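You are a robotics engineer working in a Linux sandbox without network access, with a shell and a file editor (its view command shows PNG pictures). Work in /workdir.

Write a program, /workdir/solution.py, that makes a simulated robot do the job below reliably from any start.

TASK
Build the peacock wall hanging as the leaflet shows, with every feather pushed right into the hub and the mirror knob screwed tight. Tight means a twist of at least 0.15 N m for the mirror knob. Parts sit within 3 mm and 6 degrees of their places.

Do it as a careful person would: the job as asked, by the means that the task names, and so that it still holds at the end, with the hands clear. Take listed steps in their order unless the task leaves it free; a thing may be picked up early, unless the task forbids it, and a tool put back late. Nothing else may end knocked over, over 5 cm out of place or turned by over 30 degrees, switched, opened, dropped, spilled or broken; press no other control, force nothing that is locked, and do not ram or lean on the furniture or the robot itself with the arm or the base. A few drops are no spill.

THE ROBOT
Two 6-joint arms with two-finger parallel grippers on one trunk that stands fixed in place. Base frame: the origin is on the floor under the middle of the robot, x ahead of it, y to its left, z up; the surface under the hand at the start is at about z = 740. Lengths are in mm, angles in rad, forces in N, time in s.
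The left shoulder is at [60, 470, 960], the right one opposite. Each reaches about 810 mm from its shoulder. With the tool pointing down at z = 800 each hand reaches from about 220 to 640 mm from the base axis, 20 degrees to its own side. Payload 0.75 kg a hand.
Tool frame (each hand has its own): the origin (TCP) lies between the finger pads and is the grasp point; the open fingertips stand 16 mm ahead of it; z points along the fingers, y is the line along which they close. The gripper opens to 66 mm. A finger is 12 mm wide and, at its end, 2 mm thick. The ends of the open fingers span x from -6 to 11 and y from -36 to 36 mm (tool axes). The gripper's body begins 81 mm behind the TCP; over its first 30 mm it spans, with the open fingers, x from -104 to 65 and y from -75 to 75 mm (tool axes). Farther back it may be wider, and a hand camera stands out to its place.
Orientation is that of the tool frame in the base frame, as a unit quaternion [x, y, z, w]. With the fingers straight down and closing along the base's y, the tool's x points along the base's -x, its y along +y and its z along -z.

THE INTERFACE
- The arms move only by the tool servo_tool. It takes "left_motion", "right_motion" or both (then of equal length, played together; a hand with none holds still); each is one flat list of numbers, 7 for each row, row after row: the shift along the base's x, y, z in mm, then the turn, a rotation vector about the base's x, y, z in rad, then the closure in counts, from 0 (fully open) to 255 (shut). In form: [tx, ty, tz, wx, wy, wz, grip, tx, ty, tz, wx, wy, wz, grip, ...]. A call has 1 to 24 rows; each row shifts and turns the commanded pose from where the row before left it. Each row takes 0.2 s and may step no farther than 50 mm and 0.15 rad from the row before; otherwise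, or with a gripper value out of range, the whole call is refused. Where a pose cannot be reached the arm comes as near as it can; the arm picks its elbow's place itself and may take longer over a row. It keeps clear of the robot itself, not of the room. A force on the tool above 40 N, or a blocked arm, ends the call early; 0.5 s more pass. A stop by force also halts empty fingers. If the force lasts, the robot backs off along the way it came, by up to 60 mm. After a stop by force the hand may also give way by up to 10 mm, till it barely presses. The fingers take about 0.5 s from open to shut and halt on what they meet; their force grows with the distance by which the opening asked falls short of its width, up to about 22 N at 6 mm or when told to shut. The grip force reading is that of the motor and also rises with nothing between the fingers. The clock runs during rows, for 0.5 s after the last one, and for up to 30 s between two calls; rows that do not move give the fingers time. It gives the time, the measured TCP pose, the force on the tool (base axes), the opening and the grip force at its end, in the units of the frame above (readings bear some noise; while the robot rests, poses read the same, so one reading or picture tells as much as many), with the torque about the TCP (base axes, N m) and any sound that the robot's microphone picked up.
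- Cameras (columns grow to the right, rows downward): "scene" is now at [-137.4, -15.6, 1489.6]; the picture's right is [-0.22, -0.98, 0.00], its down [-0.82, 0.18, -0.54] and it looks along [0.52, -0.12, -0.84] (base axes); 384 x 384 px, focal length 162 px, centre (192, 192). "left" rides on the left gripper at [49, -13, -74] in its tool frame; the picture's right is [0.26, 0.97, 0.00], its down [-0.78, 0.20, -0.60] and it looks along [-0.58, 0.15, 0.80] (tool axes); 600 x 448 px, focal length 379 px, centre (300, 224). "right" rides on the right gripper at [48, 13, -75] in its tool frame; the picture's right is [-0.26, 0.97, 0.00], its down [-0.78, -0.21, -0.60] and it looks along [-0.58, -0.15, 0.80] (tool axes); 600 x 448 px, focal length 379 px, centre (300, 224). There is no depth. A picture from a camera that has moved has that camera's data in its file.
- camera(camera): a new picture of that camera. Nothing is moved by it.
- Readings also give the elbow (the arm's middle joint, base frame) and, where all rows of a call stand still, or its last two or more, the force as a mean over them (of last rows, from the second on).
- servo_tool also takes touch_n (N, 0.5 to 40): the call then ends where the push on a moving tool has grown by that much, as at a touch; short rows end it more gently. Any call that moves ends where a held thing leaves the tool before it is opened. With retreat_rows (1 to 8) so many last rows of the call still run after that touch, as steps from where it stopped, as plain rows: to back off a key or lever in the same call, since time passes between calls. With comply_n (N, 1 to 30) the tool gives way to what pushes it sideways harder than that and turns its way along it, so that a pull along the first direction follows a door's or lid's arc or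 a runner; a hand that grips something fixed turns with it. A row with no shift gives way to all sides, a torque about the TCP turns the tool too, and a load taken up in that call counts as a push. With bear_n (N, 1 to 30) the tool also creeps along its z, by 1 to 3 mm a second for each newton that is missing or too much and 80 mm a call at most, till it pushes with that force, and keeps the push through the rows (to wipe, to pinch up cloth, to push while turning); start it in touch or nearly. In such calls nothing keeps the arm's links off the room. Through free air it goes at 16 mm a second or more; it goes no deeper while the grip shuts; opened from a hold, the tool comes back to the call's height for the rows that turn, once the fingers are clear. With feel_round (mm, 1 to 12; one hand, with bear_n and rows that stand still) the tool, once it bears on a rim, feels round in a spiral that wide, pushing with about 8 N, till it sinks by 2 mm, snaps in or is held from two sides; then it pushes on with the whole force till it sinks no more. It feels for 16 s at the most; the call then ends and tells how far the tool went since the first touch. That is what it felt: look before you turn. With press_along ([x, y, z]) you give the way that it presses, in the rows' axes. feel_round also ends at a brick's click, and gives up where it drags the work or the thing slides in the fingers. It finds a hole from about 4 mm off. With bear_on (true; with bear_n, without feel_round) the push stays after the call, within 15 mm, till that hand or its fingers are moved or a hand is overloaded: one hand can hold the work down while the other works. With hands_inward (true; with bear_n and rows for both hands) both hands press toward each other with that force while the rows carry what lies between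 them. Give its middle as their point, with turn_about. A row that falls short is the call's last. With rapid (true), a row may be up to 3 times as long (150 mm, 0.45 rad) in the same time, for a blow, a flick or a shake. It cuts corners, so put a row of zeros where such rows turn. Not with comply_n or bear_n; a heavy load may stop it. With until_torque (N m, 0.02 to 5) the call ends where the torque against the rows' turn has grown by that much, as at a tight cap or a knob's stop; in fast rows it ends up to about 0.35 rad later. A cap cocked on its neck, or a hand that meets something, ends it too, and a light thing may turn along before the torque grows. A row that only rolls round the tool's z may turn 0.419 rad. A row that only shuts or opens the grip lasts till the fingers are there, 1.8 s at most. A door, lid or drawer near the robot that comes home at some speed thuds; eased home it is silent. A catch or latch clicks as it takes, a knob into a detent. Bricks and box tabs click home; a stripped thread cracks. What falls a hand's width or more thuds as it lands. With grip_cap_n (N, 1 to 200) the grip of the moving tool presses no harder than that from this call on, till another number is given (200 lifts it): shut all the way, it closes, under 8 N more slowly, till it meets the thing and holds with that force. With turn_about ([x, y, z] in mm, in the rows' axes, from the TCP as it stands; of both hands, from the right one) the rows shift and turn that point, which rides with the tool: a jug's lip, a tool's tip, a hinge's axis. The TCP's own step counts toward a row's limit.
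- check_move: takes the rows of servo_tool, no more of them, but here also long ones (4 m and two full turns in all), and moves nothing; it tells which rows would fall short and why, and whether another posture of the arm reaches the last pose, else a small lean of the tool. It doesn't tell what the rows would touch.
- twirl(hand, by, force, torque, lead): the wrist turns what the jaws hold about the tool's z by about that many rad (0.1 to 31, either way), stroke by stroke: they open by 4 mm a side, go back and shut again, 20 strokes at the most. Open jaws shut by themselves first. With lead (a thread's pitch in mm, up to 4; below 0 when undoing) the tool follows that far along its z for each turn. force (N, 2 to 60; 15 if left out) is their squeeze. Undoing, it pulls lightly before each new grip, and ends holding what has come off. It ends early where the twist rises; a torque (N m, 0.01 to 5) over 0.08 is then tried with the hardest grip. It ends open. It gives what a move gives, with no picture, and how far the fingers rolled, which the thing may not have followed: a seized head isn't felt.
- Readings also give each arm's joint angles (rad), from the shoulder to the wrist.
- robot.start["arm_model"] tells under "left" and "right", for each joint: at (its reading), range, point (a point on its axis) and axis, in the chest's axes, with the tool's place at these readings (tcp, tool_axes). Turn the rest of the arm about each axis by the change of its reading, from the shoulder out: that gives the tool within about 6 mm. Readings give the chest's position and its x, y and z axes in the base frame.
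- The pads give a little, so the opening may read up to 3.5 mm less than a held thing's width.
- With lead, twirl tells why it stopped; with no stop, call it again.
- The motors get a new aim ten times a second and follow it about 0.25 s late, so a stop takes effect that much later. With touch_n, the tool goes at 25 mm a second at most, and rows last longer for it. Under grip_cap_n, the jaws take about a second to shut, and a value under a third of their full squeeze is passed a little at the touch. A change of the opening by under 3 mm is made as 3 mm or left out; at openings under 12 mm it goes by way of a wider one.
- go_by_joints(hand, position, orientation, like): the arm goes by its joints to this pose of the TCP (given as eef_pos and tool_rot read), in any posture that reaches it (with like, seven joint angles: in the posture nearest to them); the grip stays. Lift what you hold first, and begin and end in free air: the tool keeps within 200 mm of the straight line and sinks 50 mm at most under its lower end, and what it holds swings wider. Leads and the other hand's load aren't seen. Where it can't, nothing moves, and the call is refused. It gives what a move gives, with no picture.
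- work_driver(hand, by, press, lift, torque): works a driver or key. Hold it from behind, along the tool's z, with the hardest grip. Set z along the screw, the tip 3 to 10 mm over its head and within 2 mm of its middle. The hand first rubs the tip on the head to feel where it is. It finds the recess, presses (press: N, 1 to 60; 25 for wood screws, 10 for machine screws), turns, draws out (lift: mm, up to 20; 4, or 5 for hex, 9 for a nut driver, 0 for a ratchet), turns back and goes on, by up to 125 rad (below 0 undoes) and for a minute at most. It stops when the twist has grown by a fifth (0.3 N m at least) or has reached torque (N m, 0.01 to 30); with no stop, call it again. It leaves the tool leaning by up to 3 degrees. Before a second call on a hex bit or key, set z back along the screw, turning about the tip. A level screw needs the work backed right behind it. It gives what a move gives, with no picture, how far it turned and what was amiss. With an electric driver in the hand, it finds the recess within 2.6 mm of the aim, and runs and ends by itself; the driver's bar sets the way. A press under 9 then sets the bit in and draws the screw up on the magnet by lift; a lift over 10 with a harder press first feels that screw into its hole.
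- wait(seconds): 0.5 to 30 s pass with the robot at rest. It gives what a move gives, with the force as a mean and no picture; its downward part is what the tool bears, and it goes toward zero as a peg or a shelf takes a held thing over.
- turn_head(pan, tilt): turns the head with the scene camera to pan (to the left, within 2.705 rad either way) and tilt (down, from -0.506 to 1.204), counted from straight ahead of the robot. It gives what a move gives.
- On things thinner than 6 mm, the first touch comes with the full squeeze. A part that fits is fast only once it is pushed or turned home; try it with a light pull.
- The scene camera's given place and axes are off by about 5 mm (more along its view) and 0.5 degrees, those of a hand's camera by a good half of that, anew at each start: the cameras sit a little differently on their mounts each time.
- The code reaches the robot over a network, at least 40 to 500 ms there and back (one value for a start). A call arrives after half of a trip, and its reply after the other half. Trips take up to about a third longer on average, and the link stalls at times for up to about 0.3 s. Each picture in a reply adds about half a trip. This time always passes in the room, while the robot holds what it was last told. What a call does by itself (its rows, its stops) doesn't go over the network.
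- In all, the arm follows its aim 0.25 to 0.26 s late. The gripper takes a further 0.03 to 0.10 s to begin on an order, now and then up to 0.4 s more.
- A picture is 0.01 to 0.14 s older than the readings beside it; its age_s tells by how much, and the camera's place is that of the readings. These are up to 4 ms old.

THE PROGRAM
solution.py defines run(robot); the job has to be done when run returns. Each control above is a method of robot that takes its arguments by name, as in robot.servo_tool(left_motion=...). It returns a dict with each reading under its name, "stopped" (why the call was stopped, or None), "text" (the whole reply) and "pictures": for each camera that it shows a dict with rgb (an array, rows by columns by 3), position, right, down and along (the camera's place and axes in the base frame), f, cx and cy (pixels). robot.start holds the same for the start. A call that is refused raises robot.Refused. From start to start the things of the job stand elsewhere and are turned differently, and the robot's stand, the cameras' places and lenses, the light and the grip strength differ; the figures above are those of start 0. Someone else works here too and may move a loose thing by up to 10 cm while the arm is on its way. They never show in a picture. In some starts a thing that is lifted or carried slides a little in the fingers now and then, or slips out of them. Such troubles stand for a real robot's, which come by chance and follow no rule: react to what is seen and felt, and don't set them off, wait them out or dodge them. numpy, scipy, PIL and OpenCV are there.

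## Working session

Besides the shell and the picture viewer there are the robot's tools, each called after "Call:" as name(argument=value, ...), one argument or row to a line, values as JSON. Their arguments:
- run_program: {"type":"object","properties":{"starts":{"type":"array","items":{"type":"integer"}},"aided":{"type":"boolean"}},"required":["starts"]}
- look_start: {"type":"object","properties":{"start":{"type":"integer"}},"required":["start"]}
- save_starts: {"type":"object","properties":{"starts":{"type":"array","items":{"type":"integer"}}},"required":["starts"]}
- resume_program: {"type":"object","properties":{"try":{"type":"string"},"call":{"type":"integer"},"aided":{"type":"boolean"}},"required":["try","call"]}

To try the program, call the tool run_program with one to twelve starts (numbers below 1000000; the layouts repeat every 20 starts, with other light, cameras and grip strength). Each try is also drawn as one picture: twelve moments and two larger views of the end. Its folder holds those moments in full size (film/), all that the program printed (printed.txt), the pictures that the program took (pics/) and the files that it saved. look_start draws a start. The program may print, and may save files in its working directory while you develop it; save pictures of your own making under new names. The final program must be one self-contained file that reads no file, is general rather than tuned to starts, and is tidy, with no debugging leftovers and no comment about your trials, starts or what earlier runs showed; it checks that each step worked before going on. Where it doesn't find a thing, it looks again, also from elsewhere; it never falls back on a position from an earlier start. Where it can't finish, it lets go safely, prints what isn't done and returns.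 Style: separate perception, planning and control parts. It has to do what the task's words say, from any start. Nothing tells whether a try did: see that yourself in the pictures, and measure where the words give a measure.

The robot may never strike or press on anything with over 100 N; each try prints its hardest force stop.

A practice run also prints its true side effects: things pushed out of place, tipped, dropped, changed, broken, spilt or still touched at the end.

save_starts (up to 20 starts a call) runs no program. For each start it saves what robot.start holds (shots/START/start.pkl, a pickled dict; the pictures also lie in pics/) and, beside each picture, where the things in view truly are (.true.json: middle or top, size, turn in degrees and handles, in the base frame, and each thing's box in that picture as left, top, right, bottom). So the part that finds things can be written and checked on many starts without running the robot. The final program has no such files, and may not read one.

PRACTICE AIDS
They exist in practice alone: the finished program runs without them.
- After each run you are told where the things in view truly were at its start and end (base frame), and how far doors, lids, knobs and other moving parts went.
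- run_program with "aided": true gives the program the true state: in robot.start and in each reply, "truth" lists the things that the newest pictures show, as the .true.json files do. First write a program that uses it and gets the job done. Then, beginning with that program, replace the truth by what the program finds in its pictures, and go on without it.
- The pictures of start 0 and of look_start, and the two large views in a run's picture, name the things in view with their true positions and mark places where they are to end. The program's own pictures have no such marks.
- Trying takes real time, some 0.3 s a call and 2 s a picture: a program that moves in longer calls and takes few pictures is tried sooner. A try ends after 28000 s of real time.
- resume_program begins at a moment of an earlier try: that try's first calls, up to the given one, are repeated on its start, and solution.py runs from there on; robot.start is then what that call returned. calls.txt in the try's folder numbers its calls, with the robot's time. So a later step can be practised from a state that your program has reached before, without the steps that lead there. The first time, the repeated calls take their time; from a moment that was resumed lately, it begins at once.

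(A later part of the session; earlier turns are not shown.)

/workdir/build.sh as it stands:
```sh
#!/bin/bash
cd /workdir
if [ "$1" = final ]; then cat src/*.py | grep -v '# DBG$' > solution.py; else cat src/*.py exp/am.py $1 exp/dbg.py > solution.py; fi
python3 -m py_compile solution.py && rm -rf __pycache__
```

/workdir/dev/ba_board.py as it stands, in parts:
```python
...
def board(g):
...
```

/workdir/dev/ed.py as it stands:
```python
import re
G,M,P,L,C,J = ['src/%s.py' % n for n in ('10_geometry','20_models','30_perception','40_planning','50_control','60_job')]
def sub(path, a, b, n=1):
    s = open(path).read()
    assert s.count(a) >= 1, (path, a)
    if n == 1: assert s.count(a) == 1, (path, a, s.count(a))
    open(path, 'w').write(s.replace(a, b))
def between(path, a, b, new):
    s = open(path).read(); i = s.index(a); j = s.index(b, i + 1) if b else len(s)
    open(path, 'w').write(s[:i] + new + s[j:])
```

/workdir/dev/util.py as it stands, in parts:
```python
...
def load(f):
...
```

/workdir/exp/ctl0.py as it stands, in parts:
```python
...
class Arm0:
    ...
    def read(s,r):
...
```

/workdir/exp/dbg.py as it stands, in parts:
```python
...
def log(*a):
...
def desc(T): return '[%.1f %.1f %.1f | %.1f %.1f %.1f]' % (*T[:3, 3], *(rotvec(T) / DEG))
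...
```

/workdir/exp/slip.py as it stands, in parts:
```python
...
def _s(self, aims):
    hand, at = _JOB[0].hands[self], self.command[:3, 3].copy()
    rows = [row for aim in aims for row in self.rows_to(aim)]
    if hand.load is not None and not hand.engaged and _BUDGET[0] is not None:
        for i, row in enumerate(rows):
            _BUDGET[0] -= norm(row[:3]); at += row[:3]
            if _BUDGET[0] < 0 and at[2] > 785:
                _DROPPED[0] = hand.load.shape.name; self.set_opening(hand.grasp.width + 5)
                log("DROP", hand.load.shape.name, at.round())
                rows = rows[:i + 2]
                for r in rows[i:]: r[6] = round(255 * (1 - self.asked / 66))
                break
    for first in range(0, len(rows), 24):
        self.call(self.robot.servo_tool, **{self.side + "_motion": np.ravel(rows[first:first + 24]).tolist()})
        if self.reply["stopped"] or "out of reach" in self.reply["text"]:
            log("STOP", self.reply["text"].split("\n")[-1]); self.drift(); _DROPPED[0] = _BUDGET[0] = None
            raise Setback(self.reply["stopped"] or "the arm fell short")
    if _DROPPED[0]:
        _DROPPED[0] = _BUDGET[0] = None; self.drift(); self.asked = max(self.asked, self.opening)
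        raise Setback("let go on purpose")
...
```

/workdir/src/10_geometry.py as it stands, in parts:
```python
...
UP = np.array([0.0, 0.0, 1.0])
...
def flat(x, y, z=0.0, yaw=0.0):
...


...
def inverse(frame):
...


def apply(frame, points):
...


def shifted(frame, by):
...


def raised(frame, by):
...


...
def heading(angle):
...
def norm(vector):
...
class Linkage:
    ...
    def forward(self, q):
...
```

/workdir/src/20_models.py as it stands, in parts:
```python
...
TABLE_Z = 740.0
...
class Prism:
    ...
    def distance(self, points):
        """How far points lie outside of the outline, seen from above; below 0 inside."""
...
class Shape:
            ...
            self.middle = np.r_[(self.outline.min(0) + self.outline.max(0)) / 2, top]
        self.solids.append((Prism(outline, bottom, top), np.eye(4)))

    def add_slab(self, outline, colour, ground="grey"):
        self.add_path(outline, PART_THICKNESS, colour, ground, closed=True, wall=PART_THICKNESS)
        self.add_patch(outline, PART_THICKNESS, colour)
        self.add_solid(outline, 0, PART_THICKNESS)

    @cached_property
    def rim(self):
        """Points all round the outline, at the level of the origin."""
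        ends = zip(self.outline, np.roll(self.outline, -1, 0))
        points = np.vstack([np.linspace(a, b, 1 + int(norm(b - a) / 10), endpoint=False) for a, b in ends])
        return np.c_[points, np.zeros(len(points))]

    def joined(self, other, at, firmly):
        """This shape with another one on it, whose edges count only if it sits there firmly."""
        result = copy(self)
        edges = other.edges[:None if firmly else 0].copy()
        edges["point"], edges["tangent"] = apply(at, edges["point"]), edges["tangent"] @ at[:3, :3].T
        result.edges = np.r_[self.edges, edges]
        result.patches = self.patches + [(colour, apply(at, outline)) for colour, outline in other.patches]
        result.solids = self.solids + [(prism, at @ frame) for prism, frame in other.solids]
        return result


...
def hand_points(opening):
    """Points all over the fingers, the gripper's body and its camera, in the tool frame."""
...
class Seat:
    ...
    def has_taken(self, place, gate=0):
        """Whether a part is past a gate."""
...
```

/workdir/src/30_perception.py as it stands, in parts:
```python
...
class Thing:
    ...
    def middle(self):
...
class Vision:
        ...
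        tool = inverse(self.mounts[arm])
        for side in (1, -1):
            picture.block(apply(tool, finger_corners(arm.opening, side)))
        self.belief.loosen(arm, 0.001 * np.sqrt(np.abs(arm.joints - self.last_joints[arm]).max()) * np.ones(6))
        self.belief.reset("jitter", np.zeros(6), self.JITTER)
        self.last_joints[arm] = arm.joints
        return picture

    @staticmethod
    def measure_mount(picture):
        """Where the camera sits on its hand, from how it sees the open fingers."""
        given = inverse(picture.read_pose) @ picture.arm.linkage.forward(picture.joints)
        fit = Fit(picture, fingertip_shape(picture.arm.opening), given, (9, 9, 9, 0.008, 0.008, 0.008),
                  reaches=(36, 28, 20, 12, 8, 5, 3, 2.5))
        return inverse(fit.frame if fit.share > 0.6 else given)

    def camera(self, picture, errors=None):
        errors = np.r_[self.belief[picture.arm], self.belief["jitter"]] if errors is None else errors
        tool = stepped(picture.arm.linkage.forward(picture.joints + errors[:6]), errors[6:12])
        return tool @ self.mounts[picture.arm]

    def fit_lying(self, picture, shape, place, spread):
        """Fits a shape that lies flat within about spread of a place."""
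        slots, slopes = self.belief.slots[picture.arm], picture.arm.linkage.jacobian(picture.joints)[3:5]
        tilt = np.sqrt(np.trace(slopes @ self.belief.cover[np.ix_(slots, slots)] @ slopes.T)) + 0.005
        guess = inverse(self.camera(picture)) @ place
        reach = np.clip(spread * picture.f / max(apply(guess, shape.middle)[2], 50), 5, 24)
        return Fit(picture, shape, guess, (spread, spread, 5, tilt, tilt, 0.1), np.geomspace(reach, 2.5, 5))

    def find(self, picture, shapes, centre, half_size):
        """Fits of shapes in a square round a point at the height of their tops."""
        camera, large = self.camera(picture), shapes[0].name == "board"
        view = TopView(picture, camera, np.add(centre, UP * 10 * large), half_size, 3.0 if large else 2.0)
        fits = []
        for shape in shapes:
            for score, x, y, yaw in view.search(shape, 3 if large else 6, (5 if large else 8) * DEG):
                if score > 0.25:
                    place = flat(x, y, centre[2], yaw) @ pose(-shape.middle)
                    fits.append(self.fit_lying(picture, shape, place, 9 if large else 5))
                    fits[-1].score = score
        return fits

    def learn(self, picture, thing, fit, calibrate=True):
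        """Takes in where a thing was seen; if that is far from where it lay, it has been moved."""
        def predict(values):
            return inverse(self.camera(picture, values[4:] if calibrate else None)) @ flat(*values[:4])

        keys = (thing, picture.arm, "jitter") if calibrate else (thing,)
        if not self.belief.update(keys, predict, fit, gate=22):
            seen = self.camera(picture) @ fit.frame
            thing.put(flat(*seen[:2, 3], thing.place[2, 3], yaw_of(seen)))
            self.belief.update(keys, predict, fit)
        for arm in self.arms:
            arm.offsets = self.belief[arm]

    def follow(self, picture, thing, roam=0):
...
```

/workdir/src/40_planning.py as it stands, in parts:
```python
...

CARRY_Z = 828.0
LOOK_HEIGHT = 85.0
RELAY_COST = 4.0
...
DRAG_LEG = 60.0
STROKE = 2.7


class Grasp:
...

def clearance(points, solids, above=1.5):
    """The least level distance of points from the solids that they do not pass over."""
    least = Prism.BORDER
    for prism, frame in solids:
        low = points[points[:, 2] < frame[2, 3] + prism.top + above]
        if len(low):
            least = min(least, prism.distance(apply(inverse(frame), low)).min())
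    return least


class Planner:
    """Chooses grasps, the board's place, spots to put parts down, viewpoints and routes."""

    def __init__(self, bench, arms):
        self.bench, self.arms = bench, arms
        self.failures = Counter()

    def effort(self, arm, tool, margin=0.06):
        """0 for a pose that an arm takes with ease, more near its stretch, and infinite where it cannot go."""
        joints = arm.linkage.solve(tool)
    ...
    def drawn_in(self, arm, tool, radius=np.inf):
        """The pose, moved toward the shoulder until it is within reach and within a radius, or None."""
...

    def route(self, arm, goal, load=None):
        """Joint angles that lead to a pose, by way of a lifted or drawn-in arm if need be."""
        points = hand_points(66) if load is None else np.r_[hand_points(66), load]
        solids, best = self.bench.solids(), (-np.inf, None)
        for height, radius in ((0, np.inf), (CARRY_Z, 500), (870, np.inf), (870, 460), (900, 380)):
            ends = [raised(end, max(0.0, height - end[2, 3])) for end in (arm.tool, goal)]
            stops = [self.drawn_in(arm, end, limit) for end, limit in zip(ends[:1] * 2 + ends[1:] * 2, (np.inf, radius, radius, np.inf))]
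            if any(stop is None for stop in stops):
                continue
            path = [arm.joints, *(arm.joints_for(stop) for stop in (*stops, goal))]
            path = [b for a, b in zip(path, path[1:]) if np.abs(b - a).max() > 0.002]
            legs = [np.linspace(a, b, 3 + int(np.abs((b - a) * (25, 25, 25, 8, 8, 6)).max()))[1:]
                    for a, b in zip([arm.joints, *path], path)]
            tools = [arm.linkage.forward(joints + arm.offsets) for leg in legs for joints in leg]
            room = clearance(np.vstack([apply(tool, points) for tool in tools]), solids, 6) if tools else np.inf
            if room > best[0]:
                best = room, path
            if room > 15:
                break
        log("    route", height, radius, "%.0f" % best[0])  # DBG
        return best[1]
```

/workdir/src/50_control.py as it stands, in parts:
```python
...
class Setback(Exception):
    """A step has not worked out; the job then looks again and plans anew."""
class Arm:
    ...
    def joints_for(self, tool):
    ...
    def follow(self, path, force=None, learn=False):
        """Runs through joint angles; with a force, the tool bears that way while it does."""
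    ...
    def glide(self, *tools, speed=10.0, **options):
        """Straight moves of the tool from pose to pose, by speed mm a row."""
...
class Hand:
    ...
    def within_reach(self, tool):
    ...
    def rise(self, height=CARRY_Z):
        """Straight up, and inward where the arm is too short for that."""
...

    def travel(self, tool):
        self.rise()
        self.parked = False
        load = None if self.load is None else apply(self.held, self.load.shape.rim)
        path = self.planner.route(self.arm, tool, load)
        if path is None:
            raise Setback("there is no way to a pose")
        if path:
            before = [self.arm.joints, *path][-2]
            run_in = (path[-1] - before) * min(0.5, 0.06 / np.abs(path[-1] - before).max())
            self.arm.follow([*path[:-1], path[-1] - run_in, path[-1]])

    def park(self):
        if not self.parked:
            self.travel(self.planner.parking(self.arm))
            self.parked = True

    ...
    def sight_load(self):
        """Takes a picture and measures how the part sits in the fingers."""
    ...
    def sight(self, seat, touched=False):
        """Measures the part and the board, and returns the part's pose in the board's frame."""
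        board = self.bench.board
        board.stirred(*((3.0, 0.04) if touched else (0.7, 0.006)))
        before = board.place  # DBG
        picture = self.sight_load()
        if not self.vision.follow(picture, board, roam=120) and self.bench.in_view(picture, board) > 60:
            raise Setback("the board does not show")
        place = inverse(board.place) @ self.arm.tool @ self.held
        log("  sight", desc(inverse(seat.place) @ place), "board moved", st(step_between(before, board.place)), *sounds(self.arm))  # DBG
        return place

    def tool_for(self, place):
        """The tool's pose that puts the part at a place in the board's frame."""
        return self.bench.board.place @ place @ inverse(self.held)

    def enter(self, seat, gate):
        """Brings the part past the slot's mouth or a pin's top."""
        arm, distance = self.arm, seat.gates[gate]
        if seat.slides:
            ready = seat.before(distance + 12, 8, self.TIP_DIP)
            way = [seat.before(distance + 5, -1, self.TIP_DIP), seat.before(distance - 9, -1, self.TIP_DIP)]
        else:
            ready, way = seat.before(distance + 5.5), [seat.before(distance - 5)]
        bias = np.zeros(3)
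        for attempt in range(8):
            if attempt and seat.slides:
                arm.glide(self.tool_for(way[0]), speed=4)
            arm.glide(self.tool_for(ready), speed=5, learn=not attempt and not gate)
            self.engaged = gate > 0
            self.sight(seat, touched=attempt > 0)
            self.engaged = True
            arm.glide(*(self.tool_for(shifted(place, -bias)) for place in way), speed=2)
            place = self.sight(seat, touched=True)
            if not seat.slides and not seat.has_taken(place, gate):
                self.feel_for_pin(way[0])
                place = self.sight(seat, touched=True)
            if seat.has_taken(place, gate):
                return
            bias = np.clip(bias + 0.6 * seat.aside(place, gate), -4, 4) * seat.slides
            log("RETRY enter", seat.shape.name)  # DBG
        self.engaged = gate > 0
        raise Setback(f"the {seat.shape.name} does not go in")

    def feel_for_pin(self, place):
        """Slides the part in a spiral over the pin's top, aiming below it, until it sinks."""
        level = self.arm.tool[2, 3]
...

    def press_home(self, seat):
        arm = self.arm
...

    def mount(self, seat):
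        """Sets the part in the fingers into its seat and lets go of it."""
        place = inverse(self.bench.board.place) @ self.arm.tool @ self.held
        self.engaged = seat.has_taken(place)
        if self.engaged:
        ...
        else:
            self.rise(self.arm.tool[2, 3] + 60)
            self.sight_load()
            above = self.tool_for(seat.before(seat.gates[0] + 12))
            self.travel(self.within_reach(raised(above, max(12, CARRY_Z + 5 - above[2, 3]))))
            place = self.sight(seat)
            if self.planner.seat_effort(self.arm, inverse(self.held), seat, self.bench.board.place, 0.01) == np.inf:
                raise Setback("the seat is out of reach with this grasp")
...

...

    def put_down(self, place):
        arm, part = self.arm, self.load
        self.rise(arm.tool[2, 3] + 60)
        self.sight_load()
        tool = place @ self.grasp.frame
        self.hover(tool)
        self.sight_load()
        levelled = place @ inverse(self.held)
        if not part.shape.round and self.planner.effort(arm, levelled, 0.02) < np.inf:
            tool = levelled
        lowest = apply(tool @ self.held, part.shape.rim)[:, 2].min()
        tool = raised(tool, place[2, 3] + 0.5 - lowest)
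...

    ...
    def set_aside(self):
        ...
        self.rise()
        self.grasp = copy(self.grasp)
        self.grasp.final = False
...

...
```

View /workdir/v/m.png

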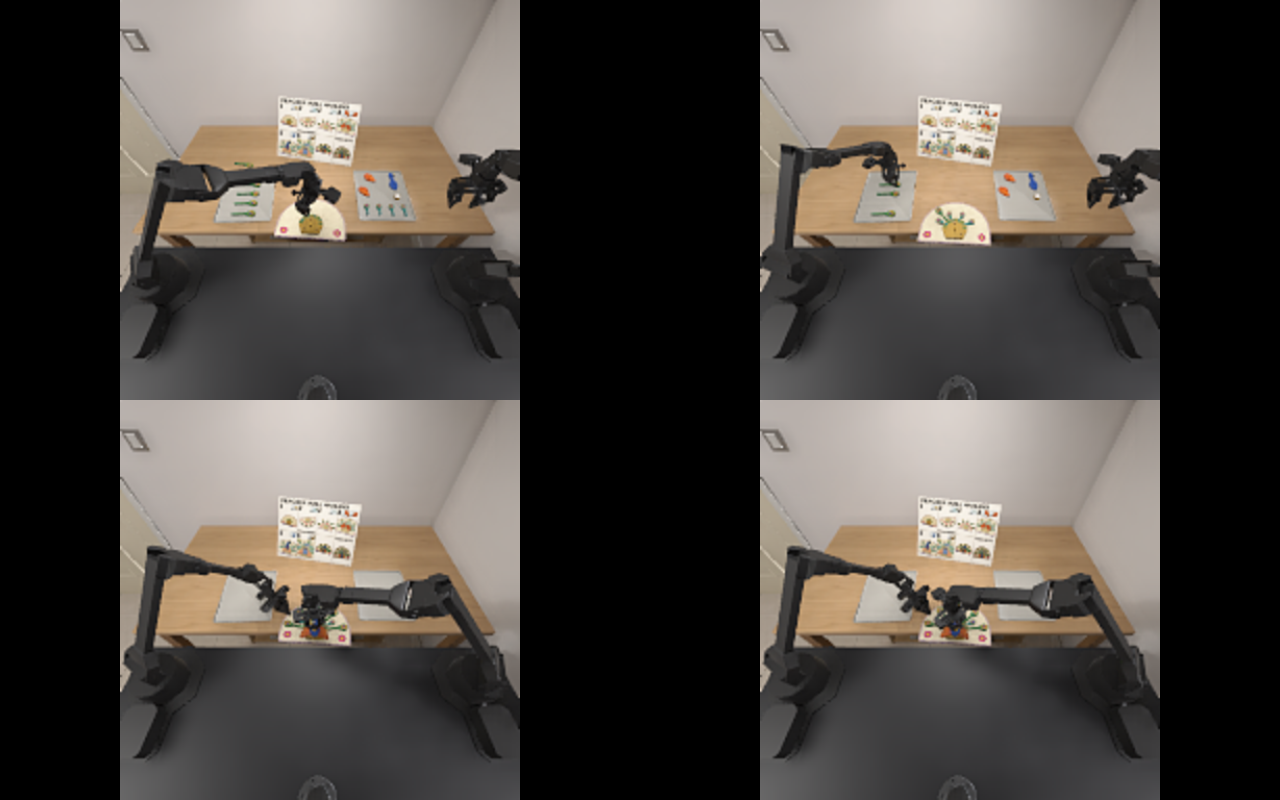

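```bash
cd /workdir && cat > /tmp/e.py <<'E'
exec(open('dev/ed.py').read())
sub(M,'''    def joined(self, other, at, firmly):''','''    @cached_property
    def corners(self):
        """Points all round the outline, at the bottom and at the top."""
        return np.r_[self.rim, self.rim + UP * self.middle[2]]

    def joined(self, other, at, firmly):''')
sub(L,'''CARRY_Z = 828.0
''','''TRAVEL_Z = 828.0
CARRY_ROOM = 14.0
''')
for p in (L,C): sub(p,'CARRY_Z','TRAVEL_Z',0)
sub(L,'''class Planner:
''','''def headroom(points, solids, beside=20.0):
    """How high points are over the table, and over the solids within a level distance of them."""
    least = points[:, 2].min() - TABLE_Z
    for prism, frame in solids:
        near = points[prism.distance(apply(inverse(frame), points)) < beside]
        least = min(least, near[:, 2].min(initial=np.inf) - frame[2, 3] - prism.top)
    return least


class Planner:
''')
between(L,'    def route(self, arm, goal, load=None):',None,'''    @staticmethod
    def sampled(arm, path):
        """The tool's poses in short steps along a path of joint angles."""
        legs = [np.linspace(a, b, 3 + int(np.abs((b - a) * (25, 25, 25, 8, 8, 6)).max()))[1:]
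                for a, b in zip([arm.joints, *path], path)]
        return [arm.linkage.forward(joints + arm.offsets) for leg in legs for joints in leg]

    def route(self, arm, goal, points, ladder=ROUTES):
        """Joint angles that lead to a pose, by way of a lifted or drawn-in arm if the tool's points need that."""
        solids, best = self.bench.solids(), (-np.inf, None)
        for height, radius in ladder:
            start, end = (raised(end, max(0.0, height - end[2, 3])) for end in (arm.tool, goal))
            stops = [self.drawn_in(arm, *stop) for stop in ([start], [start, radius], [end, radius], [end])]
            if any(stop is None for stop in stops):
                continue
            path = without_repeats([arm.joints, *(arm.joints_for(stop) for stop in (*stops, goal))])
            swept = [apply(tool, points) for tool in self.sampled(arm, path)]
            room = clearance(np.vstack(swept), solids, 6) if swept else np.inf
            if room > best[0]:
                best = room, path
            if room > 15:
                break
        log("    route", height, radius, "%.0f" % best[0])  # DBG
        return best[1]

    def carrying_route(self, arm, goal, points):
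        """A route that ends over a pose and stays as low as is safe, so that what slips does not fall far."""
        path = self.route(arm, goal, points, ROUTES[1:])
        if not path:
            return path
        solids, tools = self.bench.solids(), self.sampled(arm, path)
        swept = np.array([apply(tool, points) for tool in tools])
        heights = np.array([tool[2, 3] for tool in tools])
        needed = heights + CARRY_ROOM - [headroom(cloud, solids) for cloud in swept]
        way = np.cumsum(np.linalg.norm(np.diff(swept[..., :2], axis=0, prepend=swept[:1, :, :2]), axis=2).max(1))
        needed = (needed - 0.4 * np.abs(way[:, None] - way)).max(1)
        tools = [self.drawn_in(arm, raised(tool, by)) for tool, by in zip(tools, np.minimum(needed - heights, 0))]
        log("    carry", [round(tool[2, 3]) for tool in tools if tool is not None])  # DBG
        return without_repeats([arm.joints, *(arm.joints_for(tool) for tool in tools if tool is not None)])
''')
sub(L,'''def clearance(''','''def without_repeats(path):
    """The stops of a path that differ from the ones before them."""
    return [b for a, b in zip(path, path[1:]) if np.abs(b - a).max() > 0.002]


def clearance(''')
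sub(L,'''STROKE = 2.7
''','''STROKE = 2.7
ROUTES = ((0, np.inf), (TRAVEL_Z, 500), (870, np.inf), (870, 460), (900, 380))
''')
between(C,'    def travel(self, tool):','    def park(self):','''    def run_along(self, path):
        if path is None:
            raise Setback("there is no way to a pose")
        if path:
            before = [self.arm.joints, *path][-2]
            run_in = (path[-1] - before) * min(0.5, 0.06 / np.abs(path[-1] - before).max())
            self.parked = False
            self.arm.follow([*path[:-1], path[-1] - run_in, path[-1]])

    def travel(self, tool):
        self.rise()
        self.run_along(self.planner.route(self.arm, tool, hand_points(66)))

    def lift(self):
        self.rise(self.arm.tool[2, 3] + 26)
        self.sight_load()

    def carry(self, tool):
        """Brings the part in the fingers over a pose of the tool."""
        points = np.r_[hand_points(round(self.grasp.width)), apply(self.held, self.load.shape.corners)]
        goal = self.within_reach(raised(tool, max(20, TRAVEL_Z - tool[2, 3])))
        self.run_along(self.planner.carrying_route(self.arm, goal, points))

''')
between(C,'''            self.rise(self.arm.tool[2, 3] + 60)
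            self.sight_load()
            above =''','            place = self.sight(seat)\n','''            self.lift()
            self.carry(self.tool_for(seat.before(seat.gates[0] + 12)))
''')
between(C,'    def put_down(self, place):','        lowest =','''    def put_down(self, place):
        arm, part = self.arm, self.load
        self.lift()
        tool = place @ self.grasp.frame
        self.carry(tool)
        self.sight_load()
        levelled = place @ inverse(self.held)
        if not part.shape.round and self.planner.effort(arm, levelled, 0.02) < np.inf:
            tool = levelled
''')
sub(C,'''        self.rise()
        self.grasp = copy(self.grasp)''','''        self.grasp = copy(self.grasp)''')
sub(C,'self.feel_for_pin(way[0])','self.feel_for_pin(seat, gate)')
between(C,'    def feel_for_pin(','    def press_home(','''    def feel_for_pin(self, seat, gate):
        """Circles the part ever wider on a pin's top, aiming below it, until it sinks; on one pin already, it swings."""
        place, pin = seat.before(seat.gates[gate] - 5), flat(*seat.pins[0])
        for angles in np.arange(0, 13 * np.pi, np.pi / 4).reshape(-1, 4):
            places = []
            for angle, radius in zip(angles, (1 + angles / 9) / (1 + gate)):
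                swing = pin @ flat(0, 0, 0, gate * radius * np.sin(angle / 2) / 40) @ inverse(pin)
                places.append(shifted(place @ swing, heading(angle) * radius))
            self.arm.glide(*map(self.tool_for, places), speed=6)
            log("    feel %.1f" % radius, desc(inverse(seat.place) @ self.whereabouts()))  # DBG
            if seat.has_taken(self.whereabouts(), gate):
                return

''')
sub(C,'''    def tool_for(self, place):''','''    def whereabouts(self):
        """The pose of the part in the fingers, in the board's frame."""
        return inverse(self.bench.board.place) @ self.arm.tool @ self.held

    def tool_for(self, place):''')
sub(C,'''        place = inverse(board.place) @ self.arm.tool @ self.held
        log("  sight"''','''        place = self.whereabouts()
        log("  sight"''')
sub(C,'place = inverse(self.bench.board.place) @ self.arm.tool @ self.held\n        self.engaged','place = self.whereabouts()\n        self.engaged')
sub(C,'for attempt in range(8):','for attempt in range(8 if seat.slides else 4):')
E
python3 /tmp/e.py && ./build.sh && sed -i 's/self.drift(); _DROPPED\[0\] = _BUDGET\[0\] = None/self.drift(); _DROPPED[0] = _BUDGET[0] = None/; s/at\[2\] > 785/at[2] > 765/' exp/slip.py && grep -n "parked" src/50_control.py
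```

```text
148:        self.engaged = self.parked = False
172:            self.parked = False
190:        if not self.parked:
192:            self.parked = True
```

Call:
run_program(
  starts=[1,3,4,7,8,11,12,17],
  aided=true,
)

```text
start 1: the program ran to its end; ended at 694 s after 404 calls; force stops 0; side effects: pc wing r is still touched; picture: runs/030_start1/film.png
truly, at the start (base frame, mm): peacock board middle [417.0, -65.0, 766.0], turned -177.0 degrees; long feather middle [285.0, 268.0, 750.0], turned -72.0 degrees; short feather middle [288.0, -306.0, 750.0], turned 12.0 degrees; long feather middle [340.0, 286.0, 750.0], turned -72.0 degrees; short feather middle [305.0, -359.0, 750.0], turned 47.0 degrees; long feather middle [396.0, 304.0, 750.0], turned -72.0 degrees; short feather middle [311.0, -415.0, 750.0], turned 12.0 degrees; long feather middle [451.0, 323.0, 750.0], turned -72.0 degrees; short feather middle [323.0, -470.0, 750.0], turned 12.0 degrees; long feather middle [512.0, 367.0, 750.0], turned -66.0 degrees; peacock wing middle [394.0, -359.0, 750.0], turned 31.0 degrees; peacock wing middle [490.0, -320.0, 750.0], turned 155.0 degrees; peacock body middle [492.0, -417.0, 750.0], turned -78.0 degrees; mirror knob middle [392.0, -437.0, 752.0], turned -78.0 degrees; long feather tray middle [396.0, 304.0, 746.0], turned -72.0 degrees; peacock piece tray middle [403.0, -367.0, 746.0], turned -78.0 degrees
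truly, at the end (base frame, mm): peacock board middle [377.0, -73.0, 766.0], turned -178.0 degrees; long feather middle [379.0, -113.0, 755.0], turned -87.0 degrees; long feather middle [293.0, -47.0, 755.0], turned -167.0 degrees; short feather middle [322.0, -64.0, 755.0], turned -145.0 degrees; long feather middle [460.0, -40.0, 755.0], turned -9.0 degrees; long feather middle [432.0, -92.0, 755.0], turned -49.0 degrees; short feather middle [357.0, -90.0, 755.0], turned -105.0 degrees; long feather middle [324.0, -96.0, 755.0], turned -127.0 degrees; peacock wing middle [406.0, -10.0, 770.0], turned -178.0 degrees; peacock wing middle [343.0, -10.0, 779.0], turned -178.0 degrees; long feather tray middle [396.0, 304.0, 746.0], turned -72.0 degrees; peacock piece tray middle [403.0, -367.0, 746.0], turned -78.0 degrees; peacock leaflet middle [742.0, -72.0, 873.0], turned -78.0 degrees
 404/127 PRINT CRASH ^^^^^^^^^^^^^^^^^^^^^^^^^^^^^^^^^^^^^^^^^^^^^
  File "solution.py", line 2286, in _adv
    _dump(self); _advance(self, seats)
                 ~~~~~~~~^^^^^^^^^^^^^
  File "solution.py", line 2118, in advance
    self.attempt(move)
    ~~~~~~~~~~~~^^^^^^
  File "solution.py", line 2126, in attempt
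    self.carry_out(move)
    ~~~~~~~~~~~~~~^^^^^^
  File "solution.py", line 2108, in carry_out
    hand.mount(move.seat)
    ~~~~~~~~~~^^^^^^^^^^^
  File "solution.py", line 1834, in mount
    self.enter(seat, gate)
    ~~~~~~~~~~^^^^^^^^^^^^
  File "solution.py", line 1787, in enter
    self.feel_for_pin(seat, gate)
    ~~~~~~~~~~~~~~~~~^^^^^^^^^^^^
  File "solution.py", line 1799, in feel_for_pin
    for angles in np.arange(0, 13 * np.pi, np.pi / 4).reshape(-1, 4):
                  ~~~~~~~~~~~~~~~~~~~~~~~~~~~~~~~~~~~~~~~~~~~^^^^^^^
ValueError: cannot reshape array of size 53 into shape (4)

{'enter short feather': 1, 'press long feather': 1} moves 17 [404, 127] real 673 cpu 31

start 3: the program ran to its end; ended at 1409 s after 766 calls; force stops 0; side effects: none; picture: runs/030_start3/film.png
truly, at the start (base frame, mm): peacock board middle [481.0, 7.0, 766.0], turned 5.0 degrees; long feather middle [369.0, 314.0, 750.0], turned -82.0 degrees; short feather middle [400.0, -266.0, 750.0], turned 0.0 degrees; long feather middle [427.0, 322.0, 750.0], turned -82.0 degrees; short feather middle [400.0, -322.0, 750.0], turned 0.0 degrees; long feather middle [484.0, 330.0, 750.0], turned -82.0 degrees; short feather middle [400.0, -378.0, 750.0], turned 0.0 degrees; long feather middle [542.0, 338.0, 750.0], turned -82.0 degrees; short feather middle [400.0, -434.0, 750.0], turned 0.0 degrees; long feather middle [599.0, 346.0, 750.0], turned -82.0 degrees; peacock wing middle [487.0, -268.0, 750.0], turned -176.0 degrees; peacock wing middle [599.0, -303.0, 750.0], turned -90.0 degrees; peacock body middle [577.0, -417.0, 750.0], turned -90.0 degrees; mirror knob middle [474.0, -416.0, 752.0], turned -90.0 degrees; long feather tray middle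 [484.0, 330.0, 746.0], turned -82.0 degrees; peacock piece tray middle [500.0, -350.0, 746.0], turned -90.0 degrees
truly, at the end (base frame, mm): peacock board middle [381.0, -13.0, 766.0], turned -6.0 degrees; long feather middle [461.0, -51.0, 755.0], turned 4.0 degrees; short feather middle [404.0, 0.0, 755.0], turned 65.0 degrees; long feather middle [384.0, 27.0, 755.0], turned 85.0 degrees; short feather middle [434.0, -31.0, 755.0], turned 25.0 degrees; long feather middle [437.0, 1.0, 755.0], turned 44.0 degrees; short feather middle [325.0, -20.0, 755.0], turned 144.0 degrees; long feather middle [329.0, 13.0, 755.0], turned 123.0 degrees; short feather middle [361.0, 4.0, 755.0], turned 102.0 degrees; long feather middle [295.0, -35.0, 755.0], turned 164.0 degrees; peacock wing middle [344.0, -72.0, 770.0], turned -6.0 degrees; peacock wing middle [406.0, -77.0, 770.0], turned -6.0 degrees; peacock body middle [379.0, -44.0, 780.0], turned -7.0 degrees; mirror knob middle [375.0, -70.0, 792.0], turned -101.0 degrees; long feather tray middle [484.0, 330.0, 746.0], turned -82.0 degrees; peacock piece tray middle [500.0, -350.0, 746.0], turned -90.0 degrees
 101/030 PRINT Setback: the fingers did not get round the board
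 295/091 PRINT Setback: the long feather is not where it was
 766/182 PRINT The peacock is built, and its knob is tight.
{'enter short feather': 1, 'press short feather': 1, 'approach': 1} moves 26 [766, 182] real 1960 cpu 52

start 4: the program ran to its end; ended at 862 s after 477 calls; force stops 0; side effects: pc wing l is still touched; picture: runs/030_start4/film.png
truly, at the start (base frame, mm): peacock board middle [428.0, -32.0, 766.0], turned -25.0 degrees; long feather middle [332.0, 273.0, 750.0], turned -81.0 degrees; short feather middle [331.0, -268.0, 750.0], turned -84.0 degrees; long feather middle [389.0, 282.0, 750.0], turned -81.0 degrees; short feather middle [322.0, -327.0, 750.0], turned -5.0 degrees; long feather middle [446.0, 291.0, 750.0], turned -81.0 degrees; short feather middle [317.0, -382.0, 750.0], turned -5.0 degrees; long feather middle [504.0, 301.0, 750.0], turned -81.0 degrees; short feather middle [312.0, -438.0, 750.0], turned -5.0 degrees; long feather middle [561.0, 310.0, 750.0], turned -81.0 degrees; peacock wing middle [423.0, -291.0, 750.0], turned 63.0 degrees; peacock wing middle [519.0, -308.0, 750.0], turned -30.0 degrees; peacock body middle [490.0, -437.0, 750.0], turned -95.0 degrees; mirror knob middle [388.0, -427.0, 752.0], turned -95.0 degrees; long feather tray middle [446.0, 291.0, 746.0], turned -81.0 degrees; peacock piece tray middle [419.0, -363.0, 746.0], turned -95.0 degrees
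truly, at the end (base frame, mm): peacock board middle [388.0, -63.0, 766.0], turned -23.0 degrees; long feather middle [346.0, -23.0, 755.0], turned 107.0 degrees; short feather middle [375.0, -40.0, 755.0], turned 86.0 degrees; long feather middle [404.0, -26.0, 755.0], turned 67.0 degrees; short feather middle [332.0, -53.0, 755.0], turned 127.0 degrees; long feather middle [447.0, -65.0, 755.0], turned 27.0 degrees; long feather middle [300.0, -58.0, 755.0], turned 147.0 degrees; peacock wing middle [335.0, -107.0, 774.0], turned -22.0 degrees; peacock wing middle [393.0, -132.0, 770.0], turned -23.0 degrees; peacock body middle [490.0, -437.0, 750.0], turned -95.0 degrees; peacock piece tray middle [419.0, -363.0, 746.0], turned -95.0 degrees; long feather tray middle [447.0, 291.0, 746.0], turned -81.0 degrees; peacock leaflet middle [738.0, -48.0, 873.0], turned -88.0 degrees
 248/079 PRINT Setback: the long feather is not where it was
 339/105 PRINT Setback: stopped in row 14 (right hand): the held thing left the tool; the commanded pose is now the measured one
 477/147 PRINT CRASH ^^^^^^^^^^^^^^^^^^^^^^^^^^^^^^^^^^^^^^^^^^^^^
  File "solution.py", line 2286, in _adv
    _dump(self); _advance(self, seats)
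                 ~~~~~~~~^^^^^^^^^^^^^
  File "solution.py", line 2118, in advance
    self.attempt(move)
    ~~~~~~~~~~~~^^^^^^
  File "solution.py", line 2126, in attempt
    self.carry_out(move)
    ~~~~~~~~~~~~~~^^^^^^
  File "solution.py", line 2108, in carry_out
    hand.mount(move.seat)
    ~~~~~~~~~~^^^^^^^^^^^
  File "solution.py", line 1834, in mount
    self.enter(seat, gate)
    ~~~~~~~~~~^^^^^^^^^^^^
  File "solution.py", line 1787, in enter
    self.feel_for_pin(seat, gate)
    ~~~~~~~~~~~~~~~~~^^^^^^^^^^^^
  File "solution.py", line 1799, in feel_for_pin
    for angles in np.arange(0, 13 * np.pi, np.pi / 4).reshape(-1, 4):
                  ~~~~~~~~~~~~~~~~~~~~~~~~~~~~~~~~~~~~~~~~~~~^^^^^^^
ValueError: cannot reshape array of size 53 into shape (4)

{'enter short feather': 2} moves 22 [477, 147] real 797 cpu 44

start 7: the program ran to its end; ended at 886 s after 443 calls; force stops 0; side effects: pc wing l is still touched; picture: runs/030_start7/film.png
truly, at the start (base frame, mm): peacock board middle [492.0, -14.0, 766.0], turned 173.0 degrees; long feather middle [370.0, 341.0, 750.0], turned -96.0 degrees; short feather middle [411.0, -282.0, 750.0], turned -3.0 degrees; long feather middle [428.0, 336.0, 750.0], turned -96.0 degrees; short feather middle [408.0, -338.0, 750.0], turned -3.0 degrees; long feather middle [486.0, 330.0, 750.0], turned -96.0 degrees; short feather middle [405.0, -394.0, 750.0], turned -3.0 degrees; long feather middle [543.0, 324.0, 750.0], turned -96.0 degrees; short feather middle [402.0, -450.0, 750.0], turned -3.0 degrees; long feather middle [719.0, 305.0, 745.0], turned -126.0 degrees; peacock wing middle [494.0, -283.0, 750.0], turned 159.0 degrees; peacock wing middle [588.0, -279.0, 750.0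], turned -116.0 degrees; peacock body middle [579.0, -443.0, 750.0], turned -93.0 degrees; mirror knob middle [477.0, -436.0, 752.0], turned -93.0 degrees; long feather tray middle [486.0, 330.0, 746.0], turned -96.0 degrees; peacock piece tray middle [507.0, -371.0, 746.0], turned -93.0 degrees
truly, at the end (base frame, mm): peacock board middle [363.0, 73.0, 766.0], turned 163.0 degrees; long feather middle [292.0, 125.0, 755.0], turned 174.0 degrees; long feather middle [452.0, 77.0, 755.0], turned -27.0 degrees; long feather middle [351.0, 34.0, 755.0], turned -107.0 degrees; long feather middle [305.0, 69.0, 755.0], turned -146.0 degrees; short feather middle [420.0, 69.0, 755.0], turned -47.0 degrees; long feather middle [409.0, 37.0, 755.0], turned -67.0 degrees; peacock wing middle [412.0, 120.0, 780.0], turned 163.0 degrees; peacock wing middle [588.0, -279.0, 750.0], turned -116.0 degrees; peacock body middle [579.0, -443.0, 750.0], turned -93.0 degrees; mirror knob middle [477.0, -436.0, 752.0], turned -93.0 degrees; long feather tray middle [486.0, 330.0, 746.0], turned -96.0 degrees; peacock piece tray middle [507.0, -371.0, 746.0], turned -93.0 degrees; peacock leaflet middle [814.0, -23.0, 873.0], turned -90.0 degrees
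  36/016 PRINT Setback: the board is not where it was
 443/137 PRINT CRASH ^^^^^^^^^^^^^^^^^^^^^^^^^^^^^^^^^^^^^^^^^^^^^
  File "solution.py", line 2286, in _adv
    _dump(self); _advance(self, seats)
                 ~~~~~~~~^^^^^^^^^^^^^
  File "solution.py", line 2118, in advance
    self.attempt(move)
    ~~~~~~~~~~~~^^^^^^
  File "solution.py", line 2126, in attempt
    self.carry_out(move)
    ~~~~~~~~~~~~~~^^^^^^
  File "solution.py", line 2108, in carry_out
    hand.mount(move.seat)
    ~~~~~~~~~~^^^^^^^^^^^
  File "solution.py", line 1834, in mount
    self.enter(seat, gate)
    ~~~~~~~~~~^^^^^^^^^^^^
  File "solution.py", line 1787, in enter
    self.feel_for_pin(seat, gate)
    ~~~~~~~~~~~~~~~~~^^^^^^^^^^^^
  File "solution.py", line 1799, in feel_for_pin
    for angles in np.arange(0, 13 * np.pi, np.pi / 4).reshape(-1, 4):
                  ~~~~~~~~~~~~~~~~~~~~~~~~~~~~~~~~~~~~~~~~~~~^^^^^^^
ValueError: cannot reshape array of size 53 into shape (4)

{'approach': 2} moves 24 [443, 137] real 815 cpu 50

start 8: the program ran to its end; ended at 617 s after 359 calls; force stops 0; side effects: pc board is still touched; pc wing l is still touched; picture: runs/030_start8/film.png
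truly, at the start (base frame, mm): peacock board middle [437.0, 41.0, 766.0], turned -160.0 degrees; long feather middle [328.0, 380.0, 750.0], turned -99.0 degrees; short feather middle [327.0, -179.0, 750.0], turned 1.0 degrees; long feather middle [385.0, 371.0, 750.0], turned -99.0 degrees; short feather middle [328.0, -235.0, 750.0], turned 1.0 degrees; long feather middle [443.0, 362.0, 750.0], turned -99.0 degrees; short feather middle [329.0, -291.0, 750.0], turned 1.0 degrees; long feather middle [500.0, 354.0, 750.0], turned -99.0 degrees; short feather middle [330.0, -347.0, 750.0], turned 1.0 degrees; long feather middle [557.0, 345.0, 750.0], turned -99.0 degrees; peacock wing middle [426.0, -177.0, 750.0], turned -76.0 degrees; peacock wing middle [527.0, -212.0, 750.0], turned -89.0 degrees; peacock body middle [506.0, -327.0, 750.0], turned -89.0 degrees; mirror knob middle [404.0, -327.0, 752.0], turned -89.0 degrees; long feather tray middle [443.0, 362.0, 746.0], turned -99.0 degrees; peacock piece tray middle [429.0, -261.0, 746.0], turned -89.0 degrees
truly, at the end (base frame, mm): peacock board middle [382.0, 38.0, 766.0], turned -160.0 degrees; long feather middle [293.0, 37.0, 755.0], turned -150.0 degrees; short feather middle [408.0, 31.0, 755.0], turned -49.0 degrees; long feather middle [396.0, 1.0, 755.0], turned -71.0 degrees; short feather middle [430.0, 69.0, 755.0], turned -10.0 degrees; long feather middle [440.0, 37.0, 755.0], turned -32.0 degrees; short feather middle [367.0, 16.0, 755.0], turned -90.0 degrees; long feather middle [337.0, 1.0, 755.0], turned -112.0 degrees; short feather middle [327.0, 31.0, 755.0], turned -128.0 degrees; long feather middle [451.0, 94.0, 755.0], turned 9.0 degrees; peacock wing middle [390.0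, 108.0, 778.0], turned -160.0 degrees; peacock wing middle [332.0, 86.0, 770.0], turned -160.0 degrees; peacock body middle [506.0, -327.0, 750.0], turned -89.0 degrees; long feather tray middle [442.0, 362.0, 746.0], turned -99.0 degrees; peacock piece tray middle [429.0, -261.0, 746.0], turned -89.0 degrees; peacock leaflet middle [789.0, 57.0, 873.0], turned -77.0 degrees
 230/076 PRINT Setback: the long feather is not where it was
 359/118 PRINT CRASH ^^^^^^^^^^^^^^^^^^^^^^^^^^^^^^^^^^^^^^^^^^^^^
  File "solution.py", line 2286, in _adv
    _dump(self); _advance(self, seats)
                 ~~~~~~~~^^^^^^^^^^^^^
  File "solution.py", line 2118, in advance
    self.attempt(move)
    ~~~~~~~~~~~~^^^^^^
  File "solution.py", line 2126, in attempt
    self.carry_out(move)
    ~~~~~~~~~~~~~~^^^^^^
  File "solution.py", line 2108, in carry_out
    hand.mount(move.seat)
    ~~~~~~~~~~^^^^^^^^^^^
  File "solution.py", line 1834, in mount
    self.enter(seat, gate)
    ~~~~~~~~~~^^^^^^^^^^^^
  File "solution.py", line 1787, in enter
    self.feel_for_pin(seat, gate)
    ~~~~~~~~~~~~~~~~~^^^^^^^^^^^^
  File "solution.py", line 1799, in feel_for_pin
    for angles in np.arange(0, 13 * np.pi, np.pi / 4).reshape(-1, 4):
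                  ~~~~~~~~~~~~~~~~~~~~~~~~~~~~~~~~~~~~~~~~~~~^^^^^^^
ValueError: cannot reshape array of size 53 into shape (4)

{'approach': 1, 'press short feather': 1} moves 16 [359, 118] real 616 cpu 26

start 11: the program ran to its end; ended at 681 s after 388 calls; force stops 0; side effects: pc wing l is still touched; picture: runs/030_start11/film.png
truly, at the start (base frame, mm): peacock board middle [472.0, 29.0, 766.0], turned -95.0 degrees; long feather middle [339.0, 379.0, 750.0], turned -100.0 degrees; short feather middle [331.0, -205.0, 750.0], turned -176.0 degrees; long feather middle [397.0, 369.0, 750.0], turned -100.0 degrees; short feather middle [350.0, -272.0, 750.0], turned 0.0 degrees; long feather middle [454.0, 359.0, 750.0], turned -100.0 degrees; short feather middle [350.0, -328.0, 750.0], turned 0.0 degrees; long feather middle [511.0, 348.0, 750.0], turned -100.0 degrees; short feather middle [350.0, -384.0, 750.0], turned 0.0 degrees; long feather middle [568.0, 338.0, 750.0], turned -100.0 degrees; peacock wing middle [448.0, -222.0, 750.0], turned -1.0 degrees; peacock wing middle [533.0, -281.0, 750.0], turned -32.0 degrees; peacock body middle [527.0, -367.0, 750.0], turned -90.0 degrees; mirror knob middle [424.0, -366.0, 752.0], turned -90.0 degrees; peacock piece tray middle [450.0, -300.0, 746.0], turned -90.0 degrees; long feather tray middle [454.0, 358.0, 746.0], turned -100.0 degrees
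truly, at the end (base frame, mm): peacock board middle [335.0, 50.0, 766.0], turned -95.0 degrees; long feather middle [376.0, 46.0, 755.0], turned -5.0 degrees; short feather middle [327.0, 106.0, 755.0], turned 55.0 degrees; long feather middle [300.0, -32.0, 755.0], turned -83.0 degrees; short feather middle [353.0, 71.0, 755.0], turned 16.0 degrees; long feather middle [359.0, 103.0, 755.0], turned 35.0 degrees; short feather middle [349.0, 27.0, 755.0], turned -24.0 degrees; long feather middle [351.0, -6.0, 755.0], turned -45.0 degrees; short feather middle [318.0, -4.0, 755.0], turned -63.0 degrees; long feather middle [312.0, 135.0, 755.0], turned 75.0 degrees; peacock wing middle [276.0, 87.0, 778.0], turned -94.0 degrees; peacock wing middle [271.0, 24.0, 770.0], turned -95.0 degrees; peacock body middle [526.0, -367.0, 750.0], turned -90.0 degrees; mirror knob middle [424.0, -366.0, 752.0], turned -90.0 degrees; long feather tray middle [454.0, 359.0, 746.0], turned -100.0 degrees; peacock piece tray middle [450.0, -300.0, 746.0], turned -90.0 degrees
 344/109 PRINT Setback: the right wing is not where it was
 388/124 PRINT CRASH ^^^^^^^^^^^^^^^^^^^^^^^^^^^^^^^^^^^^^^^^^^^^^
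  File "solution.py", line 2286, in _adv
    _dump(self); _advance(self, seats)
                 ~~~~~~~~^^^^^^^^^^^^^
  File "solution.py", line 2118, in advance
    self.attempt(move)
    ~~~~~~~~~~~~^^^^^^
  File "solution.py", line 2126, in attempt
    self.carry_out(move)
    ~~~~~~~~~~~~~~^^^^^^
  File "solution.py", line 2108, in carry_out
    hand.mount(move.seat)
    ~~~~~~~~~~^^^^^^^^^^^
  File "solution.py", line 1834, in mount
    self.enter(seat, gate)
    ~~~~~~~~~~^^^^^^^^^^^^
  File "solution.py", line 1787, in enter
    self.feel_for_pin(seat, gate)
    ~~~~~~~~~~~~~~~~~^^^^^^^^^^^^
  File "solution.py", line 1799, in feel_for_pin
    for angles in np.arange(0, 13 * np.pi, np.pi / 4).reshape(-1, 4):
                  ~~~~~~~~~~~~~~~~~~~~~~~~~~~~~~~~~~~~~~~~~~~^^^^^^^
ValueError: cannot reshape array of size 53 into shape (4)

{'approach': 1} moves 18 [388, 124] real 659 cpu 31

start 12: the program ran to its end; ended at 1666 s after 1042 calls; force stops 0; side effects: none; picture: runs/030_start12/film.png
truly, at the start (base frame, mm): peacock board middle [510.0, -46.0, 766.0], turned -169.0 degrees; long feather middle [364.0, 259.0, 750.0], turned -86.0 degrees; short feather middle [410.0, -251.0, 750.0], turned 164.0 degrees; long feather middle [422.0, 263.0, 750.0], turned -86.0 degrees; short feather middle [395.0, -316.0, 750.0], turned 158.0 degrees; long feather middle [480.0, 267.0, 750.0], turned -86.0 degrees; short feather middle [406.0, -385.0, 750.0], turned -5.0 degrees; long feather middle [537.0, 271.0, 750.0], turned -86.0 degrees; short feather middle [401.0, -440.0, 750.0], turned -5.0 degrees; long feather middle [736.0, 340.0, 745.0], turned -136.0 degrees; peacock wing middle [477.0, -317.0, 750.0], turned -4.0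 degrees; peacock wing middle [602.0, -361.0, 750.0], turned -171.0 degrees; peacock body middle [578.0, -439.0, 750.0], turned -95.0 degrees; long feather tray middle [480.0, 267.0, 746.0], turned -86.0 degrees; peacock piece tray middle [508.0, -365.0, 746.0], turned -95.0 degrees
truly, at the end (base frame, mm): peacock board middle [388.0, -23.0, 766.0], turned -164.0 degrees; long feather middle [341.0, -59.0, 755.0], turned -113.0 degrees; long feather middle [460.0, 30.0, 755.0], turned 7.0 degrees; long feather middle [299.0, -17.0, 755.0], turned -154.0 degrees; long feather middle [399.0, -61.0, 755.0], turned -75.0 degrees; short feather middle [332.0, -26.0, 755.0], turned -133.0 degrees; long feather middle [447.0, -27.0, 755.0], turned -34.0 degrees; peacock wing middle [401.0, 46.0, 770.0], turned -164.0 degrees; peacock wing middle [341.0, 28.0, 770.0], turned -164.0 degrees; peacock body middle [378.0, 6.0, 780.0], turned -164.0 degrees; mirror knob middle [372.0, 32.0, 792.0], turned 75.0 degrees; peacock piece tray middle [503.0, -378.0, 746.0], turned -92.0 degrees; long feather tray middle [480.0, 267.0, 746.0], turned -86.0 degrees
 152/048 PRINT Setback: the short feather is not where it was
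 163/051 PRINT Setback: the fingers missed the short feather
 223/069 PRINT Setback: the fingers missed the short feather
 232/071 PRINT Setback: the fingers did not get round the short feather
 240/073 PRINT Setback: the fingers missed the short feather
 250/075 PRINT Setback: the fingers missed the short feather
 259/078 PRINT Setback: the fingers did not get round the short feather
 266/080 PRINT Setback: the fingers did not get round the short feather
 273/082 PRINT Setback: the fingers did not get round the short feather
 714/219 PRINT Setback: the board does not show
1042/256 PRINT The peacock is built, and its knob is tight.
{'approach': 6, 'refit long feather': 4, 'refit short feather': 2} moves 47 [1042, 256] real 2314 cpu 75

start 17: the program ran to its end; ended at 1729 s after 918 calls; force stops 0; side effects: none; picture: runs/030_start17/film.png
truly, at the start (base frame, mm): peacock board middle [416.0, 78.0, 766.0], turned -88.0 degrees; long feather middle [337.0, 431.0, 750.0], turned -104.0 degrees; short feather middle [363.0, -169.0, 750.0], turned 0.0 degrees; long feather middle [393.0, 417.0, 750.0], turned -104.0 degrees; short feather middle [363.0, -225.0, 750.0], turned 0.0 degrees; long feather middle [449.0, 404.0, 750.0], turned -104.0 degrees; short feather middle [364.0, -281.0, 750.0], turned 0.0 degrees; long feather middle [506.0, 390.0, 750.0], turned -104.0 degrees; short feather middle [364.0, -337.0, 750.0], turned 0.0 degrees; long feather middle [579.0, 427.0, 750.0], turned -80.0 degrees; peacock wing middle [454.0, -200.0, 750.0], turned -176.0 degrees; peacock wing middle [539.0, -220.0, 750.0], turned 45.0 degrees; peacock body middle [541.0, -319.0, 750.0], turned -90.0 degrees; mirror knob middle [438.0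, -319.0, 752.0], turned -90.0 degrees; long feather tray middle [449.0, 404.0, 746.0], turned -104.0 degrees; peacock piece tray middle [464.0, -253.0, 746.0], turned -90.0 degrees
truly, at the end (base frame, mm): peacock board middle [327.0, 39.0, 766.0], turned -87.0 degrees; long feather middle [337.0, 431.0, 750.0], turned -104.0 degrees; short feather middle [317.0, -16.0, 755.0], turned -56.0 degrees; long feather middle [393.0, 417.0, 750.0], turned -104.0 degrees; short feather middle [313.0, -71.0, 759.0], turned 163.0 degrees; long feather middle [449.0, 404.0, 750.0], turned -104.0 degrees; short feather middle [343.0, 17.0, 755.0], turned -20.0 degrees; long feather middle [506.0, 390.0, 750.0], turned -104.0 degrees; short feather middle [295.0, -26.0, 755.0], turned -79.0 degrees; long feather middle [579.0, 427.0, 750.0], turned -80.0 degrees; peacock wing middle [454.0, -200.0, 750.0], turned -176.0 degrees; peacock wing middle [539.0, -220.0, 750.0], turned 45.0 degrees; peacock body middle [541.0, -319.0, 750.0], turned -90.0 degrees; mirror knob middle [438.0, -319.0, 752.0], turned -90.0 degrees; long feather tray middle [449.0, 404.0, 746.0], turned -104.0 degrees; peacock piece tray middle [464.0, -253.0, 746.0], turned -90.0 degrees
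 429/150 PRINT Setback: nothing in reach would help
 551/195 PRINT Setback: nothing in reach would help
 673/240 PRINT Setback: nothing in reach would help
 795/285 PRINT Setback: nothing in reach would help
 917/330 PRINT Giving up: nothing in reach would help
 918/330 PRINT Not done: the short feathers, the long feathers, the wings, the body, the mirror knob, tightening the knob.
{'approach': 3, 'press short feather': 1} moves 11 [918, 330] real 1302 cpu 202
```

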